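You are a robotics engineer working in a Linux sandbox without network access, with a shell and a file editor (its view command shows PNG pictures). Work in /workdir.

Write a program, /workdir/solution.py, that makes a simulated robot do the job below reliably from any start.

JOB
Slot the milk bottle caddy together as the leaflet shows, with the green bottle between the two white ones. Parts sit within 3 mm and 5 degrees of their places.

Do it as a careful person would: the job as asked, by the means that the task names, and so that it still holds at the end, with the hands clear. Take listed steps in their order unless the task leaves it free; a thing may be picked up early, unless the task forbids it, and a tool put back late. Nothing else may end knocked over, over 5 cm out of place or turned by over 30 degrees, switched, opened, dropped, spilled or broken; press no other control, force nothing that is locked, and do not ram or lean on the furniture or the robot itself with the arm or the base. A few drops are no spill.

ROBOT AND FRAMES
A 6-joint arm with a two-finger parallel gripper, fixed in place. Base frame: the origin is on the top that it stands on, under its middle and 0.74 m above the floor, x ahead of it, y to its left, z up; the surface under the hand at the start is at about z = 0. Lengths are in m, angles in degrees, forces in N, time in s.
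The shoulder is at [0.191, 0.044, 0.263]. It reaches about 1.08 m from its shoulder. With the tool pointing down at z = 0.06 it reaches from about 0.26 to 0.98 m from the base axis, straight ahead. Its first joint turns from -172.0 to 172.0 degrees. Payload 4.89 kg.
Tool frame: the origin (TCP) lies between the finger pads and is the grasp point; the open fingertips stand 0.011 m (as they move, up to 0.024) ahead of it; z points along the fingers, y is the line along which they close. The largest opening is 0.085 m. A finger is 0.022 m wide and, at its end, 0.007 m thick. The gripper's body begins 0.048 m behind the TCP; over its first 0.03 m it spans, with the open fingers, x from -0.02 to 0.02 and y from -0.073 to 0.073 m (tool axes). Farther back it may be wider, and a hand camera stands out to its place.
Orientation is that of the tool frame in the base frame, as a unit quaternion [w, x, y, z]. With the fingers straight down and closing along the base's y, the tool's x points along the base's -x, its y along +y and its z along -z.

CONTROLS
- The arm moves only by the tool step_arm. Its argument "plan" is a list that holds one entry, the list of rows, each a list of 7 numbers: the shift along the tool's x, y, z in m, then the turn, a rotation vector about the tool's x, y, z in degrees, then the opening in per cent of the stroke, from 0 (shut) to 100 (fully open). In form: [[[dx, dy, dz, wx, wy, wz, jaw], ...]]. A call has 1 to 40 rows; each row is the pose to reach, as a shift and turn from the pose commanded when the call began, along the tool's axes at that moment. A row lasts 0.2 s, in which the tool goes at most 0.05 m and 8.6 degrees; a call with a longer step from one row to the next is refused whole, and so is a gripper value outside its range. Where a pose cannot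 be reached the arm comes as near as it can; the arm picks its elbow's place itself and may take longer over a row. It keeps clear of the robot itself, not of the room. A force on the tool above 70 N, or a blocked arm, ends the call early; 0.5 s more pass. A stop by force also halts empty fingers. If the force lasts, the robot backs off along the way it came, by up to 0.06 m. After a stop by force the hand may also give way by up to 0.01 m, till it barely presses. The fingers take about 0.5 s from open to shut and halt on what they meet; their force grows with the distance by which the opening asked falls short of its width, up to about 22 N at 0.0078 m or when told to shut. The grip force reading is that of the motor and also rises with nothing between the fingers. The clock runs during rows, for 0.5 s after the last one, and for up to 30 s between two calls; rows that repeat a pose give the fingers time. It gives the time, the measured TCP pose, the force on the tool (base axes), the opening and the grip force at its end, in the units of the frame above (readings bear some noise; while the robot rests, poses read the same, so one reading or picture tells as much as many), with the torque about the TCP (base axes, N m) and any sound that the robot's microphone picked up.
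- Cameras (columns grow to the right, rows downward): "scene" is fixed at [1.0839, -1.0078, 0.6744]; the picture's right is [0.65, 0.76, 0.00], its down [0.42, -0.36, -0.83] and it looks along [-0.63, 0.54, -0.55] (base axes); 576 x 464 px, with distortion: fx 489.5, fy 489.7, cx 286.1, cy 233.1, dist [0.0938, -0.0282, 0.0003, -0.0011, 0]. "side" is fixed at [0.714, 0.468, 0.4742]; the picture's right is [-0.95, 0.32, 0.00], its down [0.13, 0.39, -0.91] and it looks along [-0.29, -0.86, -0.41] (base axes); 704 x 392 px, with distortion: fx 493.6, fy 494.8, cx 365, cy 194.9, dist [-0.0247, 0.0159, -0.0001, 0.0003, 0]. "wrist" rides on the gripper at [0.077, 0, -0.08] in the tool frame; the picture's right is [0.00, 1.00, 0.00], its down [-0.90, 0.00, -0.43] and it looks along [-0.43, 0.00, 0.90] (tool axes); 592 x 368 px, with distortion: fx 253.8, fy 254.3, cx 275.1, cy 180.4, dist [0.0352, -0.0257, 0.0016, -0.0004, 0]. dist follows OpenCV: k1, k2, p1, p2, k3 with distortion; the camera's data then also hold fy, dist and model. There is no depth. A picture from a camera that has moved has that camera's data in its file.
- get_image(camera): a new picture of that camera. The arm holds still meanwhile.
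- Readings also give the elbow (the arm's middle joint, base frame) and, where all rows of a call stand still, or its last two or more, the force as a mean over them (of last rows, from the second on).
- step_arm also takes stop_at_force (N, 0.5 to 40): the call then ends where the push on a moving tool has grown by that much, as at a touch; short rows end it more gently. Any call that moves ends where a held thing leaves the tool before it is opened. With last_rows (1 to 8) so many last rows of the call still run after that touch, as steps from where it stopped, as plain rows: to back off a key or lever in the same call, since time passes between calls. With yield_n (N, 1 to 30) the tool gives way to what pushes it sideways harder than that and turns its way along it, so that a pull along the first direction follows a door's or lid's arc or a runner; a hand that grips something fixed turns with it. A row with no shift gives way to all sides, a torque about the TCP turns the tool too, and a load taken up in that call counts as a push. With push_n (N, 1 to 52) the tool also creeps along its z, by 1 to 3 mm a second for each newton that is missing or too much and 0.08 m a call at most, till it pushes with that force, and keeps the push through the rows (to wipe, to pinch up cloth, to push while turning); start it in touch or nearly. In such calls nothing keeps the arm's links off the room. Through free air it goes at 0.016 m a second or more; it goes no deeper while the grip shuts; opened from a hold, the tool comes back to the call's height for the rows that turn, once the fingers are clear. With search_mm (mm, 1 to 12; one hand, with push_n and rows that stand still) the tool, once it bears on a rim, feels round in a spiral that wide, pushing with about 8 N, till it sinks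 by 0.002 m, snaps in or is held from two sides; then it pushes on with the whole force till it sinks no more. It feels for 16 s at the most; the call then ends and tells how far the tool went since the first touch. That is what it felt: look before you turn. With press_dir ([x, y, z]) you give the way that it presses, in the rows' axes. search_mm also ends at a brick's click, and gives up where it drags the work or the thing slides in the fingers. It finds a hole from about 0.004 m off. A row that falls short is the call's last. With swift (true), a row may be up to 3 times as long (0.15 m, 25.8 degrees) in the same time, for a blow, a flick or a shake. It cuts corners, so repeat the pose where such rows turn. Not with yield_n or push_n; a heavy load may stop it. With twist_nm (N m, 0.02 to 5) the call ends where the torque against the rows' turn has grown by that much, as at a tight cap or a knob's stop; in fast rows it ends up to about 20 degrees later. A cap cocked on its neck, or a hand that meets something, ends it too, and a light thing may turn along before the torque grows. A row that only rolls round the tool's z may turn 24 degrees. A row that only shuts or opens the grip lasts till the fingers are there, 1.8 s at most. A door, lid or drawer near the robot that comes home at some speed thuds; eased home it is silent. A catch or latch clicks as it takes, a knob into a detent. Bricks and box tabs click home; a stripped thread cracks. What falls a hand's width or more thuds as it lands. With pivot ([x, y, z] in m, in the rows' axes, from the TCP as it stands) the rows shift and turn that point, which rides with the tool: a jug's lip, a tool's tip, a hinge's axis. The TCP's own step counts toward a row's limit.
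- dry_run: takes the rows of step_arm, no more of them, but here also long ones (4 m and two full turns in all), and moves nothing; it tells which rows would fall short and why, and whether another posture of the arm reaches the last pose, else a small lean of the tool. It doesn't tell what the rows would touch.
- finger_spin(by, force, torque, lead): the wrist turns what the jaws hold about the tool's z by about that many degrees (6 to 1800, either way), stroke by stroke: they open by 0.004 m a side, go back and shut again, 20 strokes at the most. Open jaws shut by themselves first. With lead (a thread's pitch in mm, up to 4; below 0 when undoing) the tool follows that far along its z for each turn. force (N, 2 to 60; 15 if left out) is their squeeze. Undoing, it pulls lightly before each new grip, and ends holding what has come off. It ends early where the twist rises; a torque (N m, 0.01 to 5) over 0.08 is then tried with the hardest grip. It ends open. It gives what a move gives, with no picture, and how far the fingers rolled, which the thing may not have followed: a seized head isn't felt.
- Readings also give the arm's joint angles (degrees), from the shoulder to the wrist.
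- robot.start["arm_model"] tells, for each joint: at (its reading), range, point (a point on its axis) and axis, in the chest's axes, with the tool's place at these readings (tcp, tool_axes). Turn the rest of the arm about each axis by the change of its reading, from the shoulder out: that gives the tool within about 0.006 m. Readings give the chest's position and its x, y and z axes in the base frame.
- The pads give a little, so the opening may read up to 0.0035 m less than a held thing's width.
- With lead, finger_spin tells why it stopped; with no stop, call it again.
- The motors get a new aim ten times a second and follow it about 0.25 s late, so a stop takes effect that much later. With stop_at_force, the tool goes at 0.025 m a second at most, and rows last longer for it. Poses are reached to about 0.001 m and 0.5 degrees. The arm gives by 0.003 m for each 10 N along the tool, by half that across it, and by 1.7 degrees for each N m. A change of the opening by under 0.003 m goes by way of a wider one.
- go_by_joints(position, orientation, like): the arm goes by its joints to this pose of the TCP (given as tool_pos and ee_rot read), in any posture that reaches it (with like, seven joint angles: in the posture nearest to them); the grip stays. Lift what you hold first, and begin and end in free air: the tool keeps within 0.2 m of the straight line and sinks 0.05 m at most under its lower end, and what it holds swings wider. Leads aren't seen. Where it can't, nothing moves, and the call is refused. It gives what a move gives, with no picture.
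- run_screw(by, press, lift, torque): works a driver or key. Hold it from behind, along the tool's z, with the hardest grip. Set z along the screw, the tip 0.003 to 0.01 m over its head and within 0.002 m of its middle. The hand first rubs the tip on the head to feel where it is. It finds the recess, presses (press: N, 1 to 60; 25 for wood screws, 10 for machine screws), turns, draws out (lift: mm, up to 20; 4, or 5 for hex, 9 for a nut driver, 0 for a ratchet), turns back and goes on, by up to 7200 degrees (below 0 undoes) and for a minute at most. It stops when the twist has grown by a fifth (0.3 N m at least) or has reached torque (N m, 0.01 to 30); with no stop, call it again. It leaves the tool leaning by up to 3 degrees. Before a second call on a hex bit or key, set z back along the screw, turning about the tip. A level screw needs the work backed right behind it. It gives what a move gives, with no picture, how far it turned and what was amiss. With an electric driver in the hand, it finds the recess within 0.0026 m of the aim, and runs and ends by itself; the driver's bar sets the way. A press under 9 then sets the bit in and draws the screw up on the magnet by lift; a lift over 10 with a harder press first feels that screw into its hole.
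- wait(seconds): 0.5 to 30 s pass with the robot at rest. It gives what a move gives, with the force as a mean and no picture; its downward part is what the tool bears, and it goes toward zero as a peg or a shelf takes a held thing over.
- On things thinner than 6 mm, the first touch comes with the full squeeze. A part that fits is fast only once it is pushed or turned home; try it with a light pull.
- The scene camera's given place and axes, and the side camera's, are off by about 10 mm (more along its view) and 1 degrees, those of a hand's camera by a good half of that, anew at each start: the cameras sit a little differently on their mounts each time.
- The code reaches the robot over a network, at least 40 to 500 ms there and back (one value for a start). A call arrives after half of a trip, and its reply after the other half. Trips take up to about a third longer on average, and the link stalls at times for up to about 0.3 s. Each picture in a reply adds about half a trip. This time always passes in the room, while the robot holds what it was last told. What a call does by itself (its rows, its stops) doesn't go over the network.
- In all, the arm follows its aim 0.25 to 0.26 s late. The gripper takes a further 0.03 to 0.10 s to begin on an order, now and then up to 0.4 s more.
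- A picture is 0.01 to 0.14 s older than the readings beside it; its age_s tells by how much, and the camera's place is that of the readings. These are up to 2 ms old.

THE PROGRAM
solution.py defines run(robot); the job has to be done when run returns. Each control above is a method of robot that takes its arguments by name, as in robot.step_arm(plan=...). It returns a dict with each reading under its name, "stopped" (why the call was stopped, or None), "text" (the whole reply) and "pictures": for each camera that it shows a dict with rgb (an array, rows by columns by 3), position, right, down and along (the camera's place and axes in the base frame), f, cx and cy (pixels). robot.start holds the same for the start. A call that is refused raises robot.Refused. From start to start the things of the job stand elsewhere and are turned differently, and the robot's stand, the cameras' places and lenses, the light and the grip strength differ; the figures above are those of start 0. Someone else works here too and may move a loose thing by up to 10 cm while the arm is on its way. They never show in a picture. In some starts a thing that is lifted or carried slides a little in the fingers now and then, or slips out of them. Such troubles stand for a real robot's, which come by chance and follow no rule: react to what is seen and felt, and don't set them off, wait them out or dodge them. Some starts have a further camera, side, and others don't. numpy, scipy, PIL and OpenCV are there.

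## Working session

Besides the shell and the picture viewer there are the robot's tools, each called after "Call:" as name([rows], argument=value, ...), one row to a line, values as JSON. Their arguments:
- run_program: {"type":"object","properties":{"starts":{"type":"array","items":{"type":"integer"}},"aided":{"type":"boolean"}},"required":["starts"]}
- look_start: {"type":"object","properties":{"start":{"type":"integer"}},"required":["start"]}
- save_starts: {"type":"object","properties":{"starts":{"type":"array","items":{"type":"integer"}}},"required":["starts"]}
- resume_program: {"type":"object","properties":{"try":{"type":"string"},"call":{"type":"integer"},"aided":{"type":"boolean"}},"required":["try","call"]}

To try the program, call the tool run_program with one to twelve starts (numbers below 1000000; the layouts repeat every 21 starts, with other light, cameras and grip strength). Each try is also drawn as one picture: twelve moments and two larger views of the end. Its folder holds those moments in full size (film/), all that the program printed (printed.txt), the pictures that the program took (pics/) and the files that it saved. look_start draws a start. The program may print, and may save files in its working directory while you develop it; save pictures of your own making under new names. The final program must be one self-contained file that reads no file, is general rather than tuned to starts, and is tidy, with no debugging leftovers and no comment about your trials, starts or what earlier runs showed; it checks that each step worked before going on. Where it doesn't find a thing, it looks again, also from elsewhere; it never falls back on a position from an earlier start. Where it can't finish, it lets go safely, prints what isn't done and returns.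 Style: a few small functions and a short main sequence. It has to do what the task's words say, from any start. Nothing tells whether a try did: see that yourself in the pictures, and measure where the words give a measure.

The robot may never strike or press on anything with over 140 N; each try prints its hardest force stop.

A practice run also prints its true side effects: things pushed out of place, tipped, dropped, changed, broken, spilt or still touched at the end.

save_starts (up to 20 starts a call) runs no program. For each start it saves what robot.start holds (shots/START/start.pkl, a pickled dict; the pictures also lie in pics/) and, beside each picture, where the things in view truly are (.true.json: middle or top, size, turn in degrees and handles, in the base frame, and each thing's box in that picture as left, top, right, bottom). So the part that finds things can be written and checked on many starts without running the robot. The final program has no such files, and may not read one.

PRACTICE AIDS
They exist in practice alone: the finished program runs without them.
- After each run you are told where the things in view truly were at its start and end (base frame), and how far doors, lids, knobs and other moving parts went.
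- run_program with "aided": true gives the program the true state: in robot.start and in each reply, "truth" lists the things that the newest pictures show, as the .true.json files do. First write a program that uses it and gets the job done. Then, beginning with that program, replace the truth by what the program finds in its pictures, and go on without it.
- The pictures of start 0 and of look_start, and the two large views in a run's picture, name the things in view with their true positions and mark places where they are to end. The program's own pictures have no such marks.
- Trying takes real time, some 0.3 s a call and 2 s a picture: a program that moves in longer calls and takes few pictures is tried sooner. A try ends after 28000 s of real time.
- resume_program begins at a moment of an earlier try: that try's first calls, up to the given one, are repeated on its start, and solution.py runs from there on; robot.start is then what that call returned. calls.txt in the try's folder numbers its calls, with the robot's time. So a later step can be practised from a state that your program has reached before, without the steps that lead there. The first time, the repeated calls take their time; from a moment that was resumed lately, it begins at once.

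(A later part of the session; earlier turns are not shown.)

```bash
cd /workdir; cat src/a_geo.py src/b_shapes.py src/c_vision.py
```

```text
"""Slots the milk bottle caddy together: floor, end boards, side rails, bottles, handle.

Every part is found by fitting its edges to pictures of the wrist camera, whose
place on the hand is first measured on the caddy's floor. Poses are 4 x 4 matrices.
"""
from collections import namedtuple
from contextlib import suppress
from copy import copy
from functools import lru_cache
from itertools import combinations, product, takewhile

import cv2
import numpy as np
from numpy.linalg import inv
from scipy.sparse.csgraph import dijkstra
from scipy.spatial.transform import Rotation


# ---------------------------------------------------------------- poses

UP = np.array([0, 0, 1.0])


def pose(p=(0, 0, 0), R=np.eye(3)):
    T = np.eye(4)
    T[:3, :3], T[:3, 3] = R, p
    return T


def mm(x=0.0, y=0.0, z=0.0):
    return pose(np.array([x, y, z]) / 1000)


def turn(axis, degrees):
    return pose(R=cv2.Rodrigues(np.radians(degrees) * np.eye(3)['xyz'.index(axis)])[0])


def twist(v):
    """The pose for a shift (m) and a rotation vector (rad)."""
    return pose(v[:3], cv2.Rodrigues(np.array(v[3:6], float))[0])


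def rotvec(T):
    return Rotation.from_matrix(T[:3, :3]).as_rotvec()


def apply(T, X):
    return X @ T[:3, :3].T + T[:3, 3]


def length(v):
    return np.linalg.norm(v, axis=-1)


def unit(v):
    return v / np.maximum(length(v), 1e-12)[..., None]


def ramp(x, low, high):
    return np.clip((x - low) / (high - low), 0, 1)


# ---------------------------------------------------------------- the parts' shapes (mm)

def mirrored(half):
    return half + [(-x, y) for x, y in half[::-1]]


def bar_outline(height, notch):
    return mirrored([(92.6, 0), (92.6, notch), (105.4, notch), (105.4, 0), (120, 0),
                     (120, height - 3), (117, height)])


def rim_edges(outline, level, side, hole=False):
    """Samples along the edge of a flat face: point, tangent, both faces' normals, sharpness."""
    rows, corners = [], np.c_[outline, np.full(len(outline), level)]
    for a, b in zip(corners, np.roll(corners, -1, 0)):
        along, count = unit(b - a), max(1, round(length(b - a) / 4))
        wall = np.cross(along, (0, 0, -1 if hole else 1))
        rows += [[*(a + (b - a) * (i + 0.5) / count), *along, 0, 0, side, *wall, 1] for i in range(count)]
    return rows


def plate_edges(outline, low, high):
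    rows = rim_edges(outline, low, -1) + rim_edges(outline, high, 1)
    corners = np.c_[outline, np.zeros(len(outline))]
    for a, b, c in zip(np.roll(corners, 1, 0), corners, np.roll(corners, -1, 0)):
        if np.cross(b - a, c - b)[2] > 0:
            walls = unit(np.cross([b - a, c - b], (0, 0, 1)))
            rows += [[*b[:2], z, 0, 0, 1, *walls.ravel(), 1] for z in np.linspace(low + 2, high - 2, 3)]
    return rows


def upright_edges(outline, thickness):
    rows = np.array(plate_edges(outline, -thickness / 2, thickness / 2))
    return np.c_[apply(turn('x', 90), rows[:, :12].reshape(-1, 3)).reshape(-1, 12), rows[:, 12]]


def hole_edges(outline):
    """A bevelled rim shows its top where the eye looks over it, and its foot where the eye sees the wall."""
    top = np.array(rim_edges(outline, 18, 1, hole=True))
    foot, wall = top.copy(), top[:, 9:12]
    foot[:, :3], foot[:, 6:9], top[:, 12] = top[:, :3] + 0.7 * wall - (0, 0, 1.6), wall, 0.5
    return [*top, *foot]


def floor_edges():
    rows = plate_edges(mirrored([(120, -47), (120, 47)]), 0, 18)
    circle = 27.2 * np.exp(2j * np.pi * np.arange(30) / 30)
    for x in (-60, 0, 60):
        rows += hole_edges(np.c_[circle.real + x, circle.imag])
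    for x in (-99, 99):
        rows += hole_edges(np.add(mirrored([(7, -26), (7, 26)]), (x, 0)))
    return rows


def bottle_edges():
    profile = np.array([(0, 0), (22, 0), (25.2, 3), (25.2, 56), (24, 64), (17.5, 79), (17.5, 100), (14, 100), (14, 90)])
    steps = np.diff(profile, axis=0)
    normals = unit(np.c_[steps[:, 1], np.zeros(len(steps)), -steps[:, 0]])
    rows = [[r, 0, z, 0, 1, 0, *normals[i], *normals[i + 1], z == 100]
            for i, (r, z) in enumerate(profile[1:-1]) if z != 79]
    for (r, z), step, n in list(zip(profile, steps, normals))[2:5]:
        facets = [apply(turn('z', a), n) for a in (-5, 5)]
        count = round(length(step) / 4)
        rows += [[r + s * step[0], 0, z + s * step[1], *unit(np.insert(step, 1, 0)), *facets[0], *facets[1], 0]
                 for s in (np.arange(count) + 0.5) / count]
    rows = np.array(rows)
    return np.vstack([np.c_[apply(turn('z', a), rows[:, :12].reshape(-1, 3)).reshape(-1, 12), rows[:, 12]]
                      for a in range(0, 360, 10)])


def box(x, y, z, rounding=0):
    """A box from its ranges: middle, half sizes and the radius of its upright corners, in m."""
    ranges = np.array([x, y, z])
    return np.r_[ranges.mean(1), np.ptp(ranges, axis=1) / 2, rounding] / 1000


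BOARD_OUTLINE = mirrored([(25, 0), (25, 12), (47, 12), (47, 64), (38, 64), (38, 44), (29, 44), (29, 66),
                          (18, 100), (18, 143), (15, 146), (6.4, 146), (6.4, 130)])
EDGES = {'floor': np.array(floor_edges()), 'board': upright_edges(BOARD_OUTLINE, 12),
         'rail': upright_edges(bar_outline(40, 20), 8.3), 'handle': upright_edges(bar_outline(22, 10), 12.2),
         'bottle': bottle_edges()}
BOXES = {
    'floor': [box((-120, 120), (-47, 47), (0, 18))],
    'board': [box(x, (-6, 6), z) for x, z in [
        ((-25, 25), (0, 12)), ((-47, 47), (12, 44)), ((-47, -38), (44, 64)), ((38, 47), (44, 64)),
        ((-29, 29), (44, 70)), ((-24, 24), (70, 90)), ((-18, 18), (90, 146))]],
    'rail': [box((-120, 120), (-4, 4), (0, 40))],
    'handle': [box((-120, 120), (-6, 6), (0, 22))],
    'bottle': [box((-25, 25), (-25, 25), (0, 72), 25), box((-18, 18), (-18, 18), (72, 100), 18)],
    'blocks': [box((x - 8, x + 8), (-13, 13), (0, 14)) for x in (-60, 60)],
    'leaflet': [box((-215, 215), (-2, 2), (0, 330))],
    'stand': [box((-200, 175), (-225, 225), (0, 120)), box((-165, -35), (-235, -105), (0, 1500), 65)],
}
MIDDLE = {'floor': mm(z=9), 'board': mm(z=60), 'rail': mm(z=20), 'handle': mm(z=11), 'bottle': mm(z=50)}


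@lru_cache(None)
def part_balls(kind):
    """Balls (x, y, z, radius) that fill a part."""
    balls = []
    for b in BOXES[kind]:
        r = b[3:6].min()
        axes = [np.linspace(c - h + r, c + h - r, int(2 * (h - r) / max(r, 0.012)) + 1 + (h > r))
                for c, h in zip(b[:3], b[3:6])]
        balls += [(*p, r) for p in product(*axes)]
    return np.array(balls)


def moved(T, balls):
    return np.c_[apply(T, balls[:, :3]), balls[:, 3]]


def room(balls, parts):
    """The gap between each ball and the nearest part or the table."""
    return np.min([balls[:, 2]] + [p.distance(balls[:, :3]) for p in parts], axis=0) - balls[:, 3]


class Part:
    def __init__(self, kind, T, colour=None):
        self.kind, self.T, self.colour, self.boxes = kind, T, colour, np.array(BOXES[kind])

    def at(self, T):
        return Part(self.kind, T, self.colour)

    @property
    def middle(self):
        return (self.T @ MIDDLE[self.kind])[:3, 3]

    @property
    def lying(self):
        return self.T[2, 2] < 0.7

    @property
    def balls(self):
        return moved(self.T, part_balls(self.kind))

    def distance(self, X):
        """Signed distance of points from the part."""
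        b = self.boxes
        q = np.abs(apply(inv(self.T), X)[:, None] - b[:, :3]) - b[:, 3:6]
        flat = q[..., :2] + b[:, 6:]
        d = np.stack([length(np.maximum(flat, 0)) + np.minimum(flat.max(-1), 0) - b[:, 6], q[..., 2]], -1)
        return (length(np.maximum(d, 0)) + np.minimum(d.max(-1), 0)).min(1)

    def overlaps(self, others):
        """Whether more of the part is inside the others than their joints account for."""
        balls = self.balls
        depth = np.min([balls[:, 3]] + [p.distance(balls[:, :3]) for p in others], axis=0)
        return (1 - ramp(depth / balls[:, 3], -1, 1)).mean() > 0.17

    def hides(self, X, eye, grow):
        """Whether the part, grown by this much, stands between the eye and the points."""
        b, back = self.boxes, inv(self.T)
        half = b[:, 3:6] + grow - 0.25 * b[:, 6:] * (1, 1, 0)
        start, ray = apply(back, eye), apply(back, X)[:, None] - apply(back, eye) + 1e-9
        a, c = (b[:, :3] - half - start) / ray, (b[:, :3] + half - start) / ray
        enter, leave = np.minimum(a, c).max(-1), np.maximum(a, c).min(-1)
        return ((enter < leave) & (enter < 1) & (leave > 0)).any(1)


def tip(gap):
    """How far the fingertips stand ahead of the tool point at this opening."""
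    return np.sqrt(0.057 ** 2 - (gap / 2 - 0.005) ** 2) - 0.0322


@lru_cache(None)
def hand_balls(gap):
    """The gripper and its camera as balls (x, y, z, radius) in the tool's frame."""
    g, t = gap * 500, tip(gap) * 1000
    side = [(x, g + 3.5, t - 3.5 - z, 3.5) for x in (-7.5, 0, 7.5) for z in (0, 7)]
    side += [(x, g + 6.5, t - z, 6.5) for x in (-5, 5) for z in (13, 22, 31)]
    side += [(x, g + 7, t - 44, 8) for x in (-7, 7)]
    side += [(0, y, z, 9) for y, z in np.linspace((g + 22, t - 47), (60, -78), 6)]
    side += [(x, y, z, 8) for x in (-12, 12) for y, z in np.linspace((g + 6, t - 52), (16, -56), 3)]
    side += [(0, 22, -68, 21), (0, 45, -84, 14), (-43, 8, -88, 12), (-43, 8, -105, 12), (77, 4, -96, 20)]
    body = [(0, 0, z, 40) for z in range(-115, -260, -24)] + [(50, 0, -112, 10)]
    return np.array(side + [(x, -y, z, r) for x, y, z, r in side] + body) / 1000


# ---------------------------------------------------------------- seeing

MOUNT = mm(76.6, 0, -80) @ turn('y', -25.46) @ turn('z', 90)
Trace = namedtuple('Trace', 'view points pixels normals offsets weights')


class View:
    """A picture of the wrist camera. Its given place is corrected by `fix`."""

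    def __init__(self, picture, gap, fix, white=None):
        axes = np.array([picture['right'], picture['down'], picture['along']]).T
        self.given = pose(picture['position'], Rotation.from_matrix(axes).as_matrix())
        self.focal = np.array([picture['f'], picture['fy']])
        self.centre, self.dist = np.array([picture['cx'], picture['cy']]), np.array(picture['dist'])
        self.raw, self.gap, self.held = picture['rgb'], max(gap, 0), []
        self.adjust(fix, np.full(3, 160) if white is None else white)

    def adjust(self, fix, white):
        self.T, self.rgb = self.given @ fix, (self.raw / white).astype(np.float32)
        self.clear = np.ones(self.raw.shape[:2], np.float32)
        balls = hand_balls(round(self.gap, 3))
        X = apply(self.given @ inv(MOUNT), balls[:, :3])
        for u, depth, r in zip(self.project(X), apply(inv(self.T), X)[:, 2], balls[:, 3]):
            if depth > 0.04:
                cv2.circle(self.clear, u.astype(int).tolist(), int(self.focal[0] * (r + 0.002) / depth), 0, -1)

    def project(self, X, camera=None):
        q = apply(inv(self.T if camera is None else camera), X)
        x, y = np.moveaxis(q[..., :2] / np.maximum(q[..., 2:], 1e-4), -1, 0)
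        k1, k2, p1, p2, k3 = self.dist
        r = np.minimum(x * x + y * y, 2.5)
        g = 1 + r * (k1 + r * (k2 + r * k3)) + 2 * np.clip(p1 * y + p2 * x, -0.01, 0.01)
        return np.stack([x * g + p2 * r, y * g + p1 * r], -1) * self.focal + self.centre

    def colours(self, u):
        return cv2.remap(self.rgb, u.astype(np.float32), None, cv2.INTER_CUBIC, borderMode=cv2.BORDER_REPLICATE)

    def shows(self, u):
        inside = ((u > 2) & (u < np.array(self.clear.shape[::-1]) - 3)).all(-1)
        column, row = np.moveaxis(np.where(inside[..., None], u, 0).astype(int), -1, 0)
        return inside & (self.clear[row, column] > 0)


def table_colour(views):
    pixels = np.vstack([v.raw[:200:4, ::4].reshape(-1, 3) for v in views]).astype(float)
    light = pixels.sum(1)
    return np.median(pixels[(light > np.percentile(light, 55)) & (light < np.percentile(light, 90))], axis=0)


def likeness(rgb, colour):
    """From 0 to 1: how well pixels, scaled so that the table is white, suit a part's colour."""
    r, g, b = np.moveaxis(np.maximum(rgb, 0), -1, 0)
    warm, green = (r - b) / (r + b + 0.04), (2 * g - r - b) / (2 * g + r + b + 0.08)
    if colour == 'green':
        return ramp(green, 0.04, 0.1)
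    if colour == 'white':
        return ramp(warm, 0.2, 0.13) * ramp(green, 0.07, 0.04) * ramp(g, 0.15, 0.3) * (0.5 + ramp(warm, 0, 0.03) / 2)
    return ramp(warm, 0.08, 0.2)


def visible_edges(part, eye):
    """Points and tangents (part's frame) of the edges that face the eye; on its outline, also the way out."""
    X, along, first, second, sharp = np.split(EDGES[part.kind], [3, 6, 9, 12], axis=1)
    rays = unit(apply(inv(part.T), eye) - X / 1000)
    facing = np.sort([(first * rays).sum(1), (second * rays).sum(1)], axis=0)
    grazing = 0.1 * sharp[:, 0]
    outline = (facing[0] < grazing) & (facing[1] > grazing)
    keep = outline | (facing[0] > grazing) & (sharp[:, 0] == 1)
    out = unit(first + second)
    return ((X - 0.3 * sharp * out) / 1000)[keep], along[keep], (out * outline[:, None])[keep]


def trace(view, part, others, reach):
    """Looks across each visible edge of a part, up to `reach` pixels, for steps in colour."""
    eye = view.T[:3, 3]
    X, along, out = visible_edges(part, eye)
    W = apply(part.T, X)
    keep = view.shows(view.project(W)) & ~part.hides(W, eye, -0.002)
    for other in others + view.held:
        keep &= ~other.hides(W, eye, 0.0005)
    if keep.sum() < 3:
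        return None
    W, along, out = W[keep], along[keep] @ part.T[:3, :3].T, out[keep] @ part.T[:3, :3].T
    u = view.project(W)
    t = unit(view.project(W + 1e-4 * along) - u)
    n = t[:, ::-1] * (1, -1)
    n *= np.where(((view.project(W + 1e-4 * out) - u) * n).sum(1) < 0, -1, 1)[:, None]
    s = np.arange(-reach - 2, reach + 2.1, 0.5)
    strip = np.mean([view.colours((u + k * t)[:, None] + s[:, None] * n[:, None]) for k in (-1, 0, 1)], axis=0)
    slope = length(strip[:, 2:] - strip[:, :-2])
    before, here, after = slope[:, 2:-4], slope[:, 3:-3], slope[:, 4:-2]
    offsets = s[4:-4] + 0.25 * (before - after) / np.minimum(before - 2 * here + after, -1e-6)
    alike = likeness(strip, part.colour)
    beyond = np.where(out.any(1)[:, None], 1 - 0.5 * alike[:, 8:], alike[:, 8:])
    weights = ((here > before) & (here >= after)) * here ** 2 / (here ** 2 + 0.07 ** 2) * alike[:, :-8] * beyond
    best = np.argsort(-weights, axis=1)[:, :4]
    return Trace(view, W, u, n, np.take_along_axis(offsets, best, 1), np.take_along_axis(weights, best, 1))


def agreement(traces, width=0.8):
    """The share of the expected edges that are seen in their place."""
    seen = [(t.weights * np.exp(-0.5 * (t.offsets / width) ** 2)).max(1) for t in traces if t]
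    return np.concatenate(seen).sum() / (sum(map(len, seen)) + 15) if seen else 0.0


def best_step(traces, predict, now, widths, starts):
    """Moves the unknowns (in standard deviations of their prior) to where the edges agree best."""
    J = np.vstack([np.array([((predict(t, 0.01 * e) - t.pixels) * t.normals).sum(1) / 0.01
                             for e in np.eye(len(now))]).T for t in traces])
    every = len(J) // 400 + 1 if starts > 1 else 1
    offsets, weights = (np.vstack(a)[::every] for a in ([t.offsets for t in traces], [t.weights for t in traces]))
    J, trust = J[::every], every / 1.5 ** 2
    steps = np.random.default_rng(0).normal(size=(starts, len(now))) * (np.arange(starts) > 0)[:, None]
    for width in widths:
        w = weights * np.exp(-0.5 * ((offsets - (steps @ J.T)[..., None]) / width) ** 2)
        support = w.max(-1).sum(-1) * every / 3 - ((steps + now) ** 2).sum(1) / 2
        w = w ** 2 / (w.sum(-1, keepdims=True) + 0.05) * trust
        A = (J.T * w.sum(-1)[:, None]) @ J + np.eye(len(now))
        steps = np.linalg.solve(A, ((w * offsets).sum(-1) @ J - now)[..., None])[..., 0]
    return now + steps[support.argmax()]


def fit(parts, views, others, spread, frame=None, reach=10):
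    """The rigid motion that best lays parts on their edges in the views, and their agreement there.

    `spread` tells how far they may have shifted (mm) along and turned (degrees) about the axes of `frame`.
    """
    frame = pose(parts[0].middle) if frame is None else frame
    scale, now = np.r_[np.divide(spread[:3], 1000), np.radians(spread[3:])], np.zeros(6)

    def motion(d):
        return frame @ twist(d * scale) @ inv(frame)

    def traces(pixels):
        group = [p.at(motion(now) @ p.T) for p in parts]
        found = [trace(v, p, others + [q for q in group if q is not p], pixels) for v in views for p in group]
        return [t for t in found if t]

    def predict(t, d):
        return t.view.project(apply(motion(now + d) @ inv(motion(now)), t.points))

    for pixels, widths, starts in ((reach, (3, 2, 2, 1.5, 1.5, 1, 1, 1), 60), (3, (1.2, 1, 0.8, 0.8), 1), (2, (0.7,) * 3, 1)):
        found = traces(pixels)
        if found:
            now = best_step(found, predict, now, widths, starts)
    return motion(now), agreement(traces(2))


def calibrate(floor, views, others, fix, white):
    """Fits the camera's place on the hand together with the floor's pose. Returns the new `fix`."""
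    scale = np.r_[0.006, 0.006, 0.008, np.radians([0.7] * 3), 0.015, 0.015, 0.0003, np.radians([0.02, 0.02, 3])]
    start, now = floor.T, np.zeros(12)

    def unknowns(d):
        return fix @ twist((d * scale)[:6]), start @ twist((d * scale)[6:])

    def predict(t, d):
        camera, T = unknowns(now + d)
        return t.view.project(apply(T @ inv(floor.T), t.points), t.view.given @ camera)

    for pixels, starts in ((24, 60), (10, 20), (4, 1), (2, 1), (2, 1)):
        found = [t for t in (trace(v, floor, others, pixels) for v in views) if t]
        now = best_step(found, predict, now, np.geomspace(pixels / 3, max(0.7, pixels / 12), 10), starts)
        camera, floor.T = unknowns(now)
        for view in views:
            view.adjust(camera, white)
    return camera
```

```bash
cd /workdir; cat src/d_find.py src/e_ways.py src/f_hand.py
```

```text
# ---------------------------------------------------------------- finding things

CELL = 0.002
SEEN = 0.3
TABLE = (0.1, 0.62, -1.06, 0.16)
FLAT = turn('x', 90)
# How a part can rest: its pose on the support, and the height (mm) of the outline seen from above.
RESTS = {'floor': [(mm(), 18)], 'board': [(mm(z=6) @ FLAT, 12)],
         'rail': [(mm(), 40), (mm(z=4) @ FLAT, 8)],
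         'handle': [(mm(), 22), (mm(z=6) @ FLAT, 12)],
         'bottle': [(mm(), 100), (mm(z=25) @ FLAT, 25)]}


def level_grid(area, level, cell):
    x, y = np.meshgrid(np.arange(*area[:2], cell), np.arange(*area[2:], cell), indexing='ij')
    return np.dstack([x, y, np.full_like(x, level)])


def edge_maps(views, colour, grid):
    """For 24 directions: how clearly a thing of this colour ends that way at each cell of a level grid."""
    maps, total = np.zeros((24, *grid.shape[:2]), np.float32), 0
    for view in views:
        u = view.project(grid)
        weight = (view.shows(u) * (unit(view.T[:3, 3] - grid)[..., 2] ** 3)).astype(np.float32)
        rgb = cv2.GaussianBlur(view.colours(u), (0, 0), 0.6)
        gx, gy = np.gradient(rgb, axis=(0, 1))
        xx, yy, xy = ((a * b).sum(-1) for a, b in ((gx, gx), (gy, gy), (gx, gy)))
        alike, gain = likeness(rgb, colour), weight / (xx + yy + 0.05 ** 2)
        for k, a in enumerate(np.radians(np.arange(0, 360, 15, dtype=np.float32))):
            inside = np.roll(alike, (round(1.2 * np.cos(a)), round(1.2 * np.sin(a))), (0, 1))
            maps[k] += np.maximum((xx - yy) * np.cos(2 * a) + 2 * xy * np.sin(2 * a), 0) * gain * inside
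        total = total + weight
    return [cv2.GaussianBlur(m / (total + 0.3), (0, 0), 0.8) for m in maps]


def guesses(views, part, level, area, count):
    """The best places and turns for the outline, at height `level`, of a part that rests over the origin."""
    grid, pad = level_grid(area, level, CELL), 70
    maps = [np.pad(m, pad) for m in edge_maps(views, part.colour, grid)]
    X, _, out = visible_edges(part, np.array([0, 0, 10.0]))
    X, out = apply(part.T, X), out @ part.T[:3, :3].T
    keep = np.flatnonzero((abs(X[:, 2] - level) < 0.003) & (length(out[:, :2]) > 0.3))
    keep = keep[::len(keep) // 90 + 1]
    spots, ways = (X[keep, :2] @ (1, 1j)) / CELL, np.angle(out[keep, :2] @ (1, 1j), deg=True)
    upright = part.T[2, 2] > 0.9
    best, yaws = np.zeros(grid.shape[:2]), np.zeros(grid.shape[:2])
    for yaw in range(0, 360 if not upright else 1 if part.kind == 'bottle' else 180, 2):
        score = np.zeros(grid.shape[:2], np.float32)
        for spot, way in zip(spots * np.exp(1j * np.radians(yaw)) + pad * (1 + 1j), ways + yaw):
            i, j = round(spot.real), round(spot.imag)
            score += maps[round(way / 15) % 24][i:i + score.shape[0], j:j + score.shape[1]]
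        yaws, best = np.where(score > best, yaw, yaws), np.maximum(score, best)
    peaks = np.argwhere((best > 0) & (best == cv2.dilate(best, np.ones((13, 13)))))
    peaks = sorted(map(tuple, peaks), key=lambda at: -best[at])[:count]
    return [part.at(pose(grid[at] * (1, 1, 0)) @ turn('z', yaws[at]) @ part.T) for at in peaks]


def exposure(part, views, others):
    """How many of a part's edge points the views should show."""
    return sum(len(t.points) for t in (trace(view, part, others, 1) for view in views) if t)


def best_views(views, part, others):
    def worth(view):
        return exposure(part, [view], others) * unit(view.T[:3, 3] - part.middle)[2] ** 2
    return sorted(views, key=worth, reverse=True)[:3]


def resting(views, kind, colour, area=TABLE, rests=1, supports=(2,)):
    """Guesses at where parts of a kind rest, on supports of these heights (mm)."""
    parts = []
    for (T, level), support in product(RESTS[kind][:rests], supports):
        T = pose(-(T @ MIDDLE[kind])[:3, 3] * (1, 1, 0)) @ mm(z=support) @ T
        parts += guesses(views, Part(kind, T, colour), (support + level) / 1000, area, 6)
    return parts


def confirmed(parts, views, others, spread=(4, 4, 3, 1, 1, 2)):
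    """Those guesses that the pictures bear out and that lie apart from all else, fitted, the clearest first."""
    rated, found = [], []
    for part in parts:
        near = best_views(views, part, others)
        motion, score = fit([part], near, others, spread)
        if score > SEEN:
            rated.append((score * exposure(part, near, others) ** 0.5, part.at(motion @ part.T)))
    for _, part in sorted(rated, key=lambda r: -r[0]):
        if not part.overlaps([p for p in others + found if p.kind in EDGES]):
            found.append(part)
    return found


def printed_points(views):
    """Points in space where features match between two views."""
    sift, seen, points = cv2.SIFT_create(), [], [np.zeros((0, 3))]
    for view in views:
        spots, marks = sift.detectAndCompute(view.raw, view.clear.astype(np.uint8))
        if len(spots) > 2:
            flat = (np.array([s.pt for s in spots]) - view.centre) / view.focal
            flat = cv2.undistortPoints(flat[:, None], np.eye(3), view.dist)[:, 0]
            seen.append((view.T[:3, 3], unit(np.c_[flat, np.ones(len(flat))]) @ view.T[:3, :3].T, marks))
    for (p, rays_p, marks_p), (q, rays_q, marks_q) in combinations(seen, 2):
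        pairs = [a for a, b in cv2.BFMatcher().knnMatch(marks_p, marks_q, 2) if a.distance < 0.75 * b.distance]
        a, b = rays_p[[m.queryIdx for m in pairs]], rays_q[[m.trainIdx for m in pairs]]
        n = np.cross(a, b)
        reach = (np.cross(q - p, b) * n).sum(1) / np.maximum(length(n), 0.1) ** 2
        points.append((p + reach[:, None] * a)[(abs(unit(n) @ (q - p)) < 0.005) & (length(n) > 0.1) & (reach > 0.1)])
    return np.vstack(points)


def find_leaflet(views):
    """The leaning sheet as an obstacle, wide enough for wherever its unseen sides may end."""
    X = printed_points(views)
    X = X[(X[:, 2] > 0.03) & (X[:, 2] < 0.3)]
    rng, best = np.random.default_rng(0), X[:0]
    for _ in range(2000 if len(X) > 20 else 0):
        a, b, c = rng.choice(X, 3, replace=False)
        n = unit(np.cross(b - a, c - a))
        near = X[abs((X - a) @ n) < 0.005]
        if 0.4 < abs(n[2]) < 0.8 and len(near) > len(best):
            best = near
    if len(best) < 20:
        return None
    middle = best.mean(0)
    normal = np.linalg.svd(best - middle, full_matrices=False)[2][2]
    normal *= -np.sign(normal[2])
    across = unit(np.cross(normal, (0, 0, 1)))
    slope = np.cross(across, normal)
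    leaflet = Part('leaflet', pose(middle - slope * middle[2] / slope[2], np.array([across, normal, slope]).T))
    low, high = np.percentile((best - middle) @ across, (1, 99))
    leaflet.T = leaflet.T @ pose(((low + high) / 2, 0, 0))
    leaflet.boxes[0, 3] = max(0.215, 0.4 - (high - low) / 2)
    return leaflet


# ---------------------------------------------------------------- ways for the arm

SHOULDER = np.array([0.06, 0, 0.263])
STAND = Part('stand', np.eye(4))
Grasp = namedtuple('Grasp', 'T width cost')
Way = namedtuple('Way', 'cost grasp stage')


class Trouble(Exception):
    """A step went wrong and may be tried again."""


class NoWay(Trouble):
    """The arm cannot get to a pose."""


class Stuck(Exception):
    """The job cannot be finished."""


def tool(yaw, lean):
    """The fingers pointing down; a positive lean raises the camera's side."""
    return turn('z', yaw) @ turn('y', 180 + lean)


def away(T):
    """The way that the open hand leaves a part: as near to upward as the pads allow."""
    closing = T[:3, 1]
    return -T[:3, 2] if abs(closing[2]) > 0.9 else unit(UP - closing[2] * closing)


def backed(T, distance):
    return pose(away(T) * distance / 1000) @ T


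def sight(target, R, distance):
    """The tool's pose, turned about as R is, that shows a point in the middle of the camera's free view."""
    return pose(target) @ R @ pose((0, 0, -distance)) @ turn('y', 10) @ pose(-MOUNT[:3, 3])


def arm(T):
    """Wrist and forearm as balls, the hand's heading unwound, and the margin to the joints' limits."""
    z = T[:3, 2]
    wrist = T[:3, 3] - 0.242 * z - SHOULDER
    first = np.arctan2(wrist[1], wrist[0]) - np.arcsin(min(1, 0.134 / np.hypot(*wrist[:2])))
    across = np.array([-np.sin(first), np.cos(first), 0])
    back = unit(np.cross(across, z))
    bend = wrist + 0.1 * back
    fore = bend - 0.127 * across
    reach = length(fore)
    along = (0.425 ** 2 - 0.392 ** 2 + reach ** 2) / (2 * reach)
    elbow = (along * fore + np.sqrt(max(0, 0.425 ** 2 - along ** 2)) * np.cross(fore, across)) / reach
    links = np.vstack([np.linspace(wrist - 0.015 * back, bend + 0.015 * back, 4),
                       np.linspace(bend, fore - 0.02 * across, 4), np.linspace(fore, elbow, 8)]) + SHOULDER
    last = -np.degrees(np.arctan2(back @ T[:3, 1], back @ T[:3, 0]))
    rough = np.degrees(first) - last
    heading = rough + (np.degrees(np.arctan2(-T[0, 1] - T[1, 0], T[1, 1] - T[0, 0])) - rough + 180) % 360 - 180
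    upper = np.linspace(SHOULDER, SHOULDER + elbow, 8) + 0.138 * across
    apart = min(length(upper - T[:3, 3]).min() - 0.16, length(upper - apply(T, MOUNT[:3, 3])).min() - 0.11, reach - 0.165)
    margin = min((173 - abs(last)) / 10, (0.816 - reach) / 0.018, (0.94 - abs(across @ z)) / 0.1, apart / 0.04)
    return np.c_[links, np.full(len(links), 0.043)], heading, margin


def slack(poses, gap, parts, held=None, gripping=False):
    """For each pose, the clearance as a share of what is wanted: 1 is ample, 0 touches."""
    hand, balls, margins = hand_balls(round(max(gap, 0), 3)), [], []
    finger = (hand[:, 3] < 0.0085) & gripping
    if held:
        hand = np.vstack([hand, moved(held.T, part_balls(held.kind))])
        finger = np.r_[finger, np.zeros(len(hand) - len(finger), bool)]
    for T in poses:
        links, _, margin = arm(T)
        balls.append(np.vstack([moved(T, hand) + np.outer(finger, (0, 0, 0.003, 0)), links]))
        margins.append(margin)
    wanted = np.r_[np.where(finger, 0.004, 0.015), np.full(len(links), 0.04)]
    return np.minimum(margins, (room(np.vstack(balls), parts + [STAND]).reshape(len(poses), -1) / wanted).min(1))


def blend(A, B):
    """The poses from A (0) to B (1), turning the way that the last joint can, and the angle between them."""
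    a, b = arm(A)[1], arm(B)[1]
    start, end = turn('z', -a) @ pose(R=A[:3, :3]), turn('z', -b) @ pose(R=B[:3, :3])
    tilt = np.r_[0, 0, 0, rotvec(inv(start) @ end)]

    def at(s):
        return pose(A[:3, 3] + s * (B - A)[:3, 3]) @ turn('z', a + s * (b - a)) @ start @ twist(s * tilt)
    return at, abs(b - a) + np.degrees(length(tilt))


def between(A, B, step, degrees):
    at, angle = blend(A, B)
    count = int(max(length((B - A)[:3, 3]) / step, angle / degrees)) + 1
    return [at((i + 1) / count) for i in range(count)]


def route(A, B, gap, parts, held):
    """The corners of a short way from A to B that keeps clear of the parts."""
    at, rng = blend(A, B)[0], np.random.default_rng(0)
    corners = [mm(z=z) @ T for T in (A, B) for z in (25, 60, 110, 170)]
    for s, r, inward, up in rng.uniform((0, -0.3, -0.08, 0), (1, 1.3, 0.2, 0.2), (60, 4)):
        p = at(s)[:3, 3]
        corners.append(pose(p - inward * unit(p * (1, 1, 0)) + (0, 0, up), at(np.clip(r, 0, 1))[:3, :3]))
    corners = [A, B] + [T for T, s in zip(corners, slack(corners, gap, parts, held)) if s > 0.5]
    first, last = slack([A, B], gap, parts, held)
    least = min(0.15, first - 0.02, max(0, last - 0.02))
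    places = np.array([np.r_[T[:3, 3], 0.003 * arm(T)[1], 0.17 * T[:3, 2]] for T in corners])
    cost, checked = length(places[:, None] - places) + 0.05, set()
    for _ in range(400):
        total, before = dijkstra(cost, indices=0, return_predecessors=True)
        way = [1]
        while way[0]:
            way.insert(0, before[way[0]])
        legs = set(zip(way, way[1:])) - checked
        if not legs:
            break
        for i, j in legs:
            s = slack(between(corners[i], corners[j], 0.015, 4), gap, parts, held)
            cost[i, j] += 0.5 * (np.maximum(1 - s, 0) ** 2).sum() + 1000 * (s.min() < least)
        checked |= legs
    if legs or total[1] > 1000:
        raise NoWay('the arm has no clear way')
    return [corners[i] for i in way[1:]]


@lru_cache(None)
def grasps(kind):
    """The ways to hold a part, with the tool's pose in the part's frame."""
    def grasp(tips, yaw, lean, width, cost, past=0):
        return Grasp(tips @ tool(yaw, lean) @ mm(z=past - 1000 * tip(width / 1000)), width / 1000, cost)

    def flatwise(x, z, thickness, lean):
        """Places for the fingertips, coming at either face, that keep just off what the part lies on."""
        y = 1.5 - thickness / 2 + 11 * np.sin(np.radians(abs(lean) % 90))
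        return [turn('z', face) @ mm(x, y, z) @ turn('x', -90) for face in (0, 180)]

    if kind == 'board':
        return [grasp(tips, -90, lean, 36, abs(lean) / 500)
                for lean in (0, -20, 15, 45, 90, -35, 7) for tips in flatwise(0, 113, 12, lean)]
    if kind == 'bottle':
        return [grasp(mm(z=z), yaw, lean, width, abs(lean) / 150, past=10) for yaw in range(0, 360, 15)
                for z, width, leans in ((93.5, 35, (0, 15, 30, 45, 60, 90, -45)), (46, 50, (45, 60, 90, -45, -60)))
                for lean in leans]
    thickness, height, depths = (8, 40, (7, 20)) if kind == 'rail' else (12, 22, (3.5,))
    return [g for x, yaw in product((0, -25, 25), (0, 180)) for g in (
        *(grasp(mm(x, 0, z + lean / 5), yaw, lean, thickness, (abs(x) + abs(lean - 12)) / 75 + z / 40)
          for lean in (12, 0, 25, 40) for z in depths),
        *(grasp(tips, yaw, lean, height, (abs(x) + abs(lean)) / 75)
          for lean in (0, 12, -12) for tips in flatwise(x, height / 2, thickness, lean)))]


def swings(part, T):
    """Whether a part is heavy enough, and held far enough from its middle, to swing when the tool lifts it."""
    return part.kind == 'bottle' and length((T[:3, 3] - part.middle)[:2]) > 0.035


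class Planner:
    """Rates ways to move a part among the other things, shunning poses of the tool that have failed."""

    def __init__(self, part, others, failed):
        self.part, self.others, self.failed, self.rated = part, others, failed, {}

    def strain(self, place, grasp):
        """0 where the hand is at ease holding the part in this pose and leaving it; infinite where it has no room."""
        T = place @ grasp.T
        key = (T.round(4) + 0.0).tobytes()
        if key not in self.rated:
            tilt, roll = T[2, 2], abs(T[2, 1])
            usable = tilt < 0.1 and (roll < 0.5 or place[2, 2] < 0.5)
            ease = slack([T, backed(T, 40)], grasp.width + 0.016, self.others, gripping=True).min() if usable else 0
            failures = sum(length((T - F)[:3, 3]) < 0.015 and length(rotvec(inv(F) @ T)) < 0.15 for F in self.failed)
            awkward = 2.5 * ramp(tilt, -0.68, -0.3) + roll + 3 * swings(self.part.at(place), T) + 0.7 * failures
            self.rated[key] = max(0, 1 / ease - 1) + awkward if ease > 0.05 else np.inf
        return self.rated[key]

    def best_goal(self, grasp, goals, hand):
        """The best goal for the part in this grasp, from this pose of the hand."""
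        costs = [self.strain(T, grasp) + abs(arm(T @ grasp.T)[1] - arm(hand)[1]) / 2000 for T in goals]
        if min(costs) == np.inf:
            raise NoWay(f'the hand has no room to put the {self.part.kind} down')
        return goals[np.argmin(costs)]

    def way(self, goals, stages):
        """The cost of the best way to a goal, its first grasp, and its first stage if it has one."""
        holds, poses = grasps(self.part.kind), [self.part.T] + goals + [T for _, T in stages]
        strain = np.array([[self.strain(T, grasp) for grasp in holds] for T in poses])
        moves = strain[:, None] + strain + [grasp.cost + 1 for grasp in holds]
        if self.part.kind == 'bottle' and self.part.lying:
            moves[0, 1:1 + len(goals)] = np.inf
        extra = [0] * (1 + len(goals)) + [cost for cost, _ in stages]
        total, before = dijkstra(moves.min(-1) + extra, indices=0, return_predecessors=True)
        first = last = 1 + total[1:1 + len(goals)].argmin()
        while before[first] > 0:
            first = before[first]
        return Way(total[last], holds[moves[0, first].argmin()], poses[first] if first > len(goals) else None)


# ---------------------------------------------------------------- the hand

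class Hand:
    def __init__(self, robot):
        self.robot, self.reply, self.opening = robot, robot.start, 0.085
        self.bias, self.fix, self.white = np.eye(4), np.eye(4), None

    @property
    def T(self):
        w, x, y, z = self.reply['ee_rot']
        return pose(self.reply['tool_pos'], Rotation.from_quat([x, y, z, w]).as_matrix()) @ self.bias

    @property
    def gap(self):
        return self.reply['finger_gap']

    def look(self):
        """A new view. The camera's given place also corrects the reading of the tool's pose."""
        view = View(self.robot.get_image(camera='wrist')['pictures']['wrist'], self.gap, self.fix, self.white)
        self.bias = self.bias @ inv(self.T) @ view.given @ inv(MOUNT)
        return view

    def follow(self, path, **options):
        """Moves through the poses. Returns why it was stopped, if it was."""
        while path:
            steps = [inv(self.T) @ T for T in path[:40]]
            rows = [[*S[:3, 3].tolist(), *np.degrees(rotvec(S)).tolist(), self.opening / 0.00085] for S in steps]
            rows = list(takewhile(lambda row: length(row[3:6]) < 150, rows))
            self.reply, path = self.robot.step_arm(plan=[rows], **options), path[len(rows):]
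            if self.reply['stopped']:
                return self.reply['stopped']
        return None

    def move(self, T, step=0.015):
        stopped = self.follow(between(self.T, T, step, 6))
        if stopped:
            raise Trouble(stopped)
        if length((T - self.T)[:3, 3]) > 0.01:
            raise NoWay('the arm fell short')

    def rise(self, height):
        self.move(mm(z=height) @ self.T, 0.008)

    def feel(self, shift, force):
        """Shifts slowly until something resists."""
        self.follow(between(self.T, shift @ self.T, 0.002, 1), stop_at_force=force)

    def over(self, T, up=UP):
        """How far (mm) the tool is above a pose."""
        return 1000 * (self.T - T)[:3, 3] @ up

    def settle(self, T, points, up=UP):
        """Goes to a pose and trims it until these points, which ride with the tool, are right over their places."""
        self.move(T, 0.008)
        for tolerance in np.linspace(0.0004, 0.0008, 8):
            miss = (apply(T, points) - apply(self.T, points)) @ (np.eye(3) - np.outer(up, up))
            if length(miss).max() < tolerance:
                break
            self.move(T if length(miss - miss.mean(0)).max() > 0.0004 else pose(miss.mean(0)) @ self.T)

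    def open(self, opening):
        self.opening = min(opening, 0.085)
        self.follow([self.T] * 2)

    def grips(self, grasp):
        return self.opening == 0 and abs(self.gap - grasp.width) < 0.004
```

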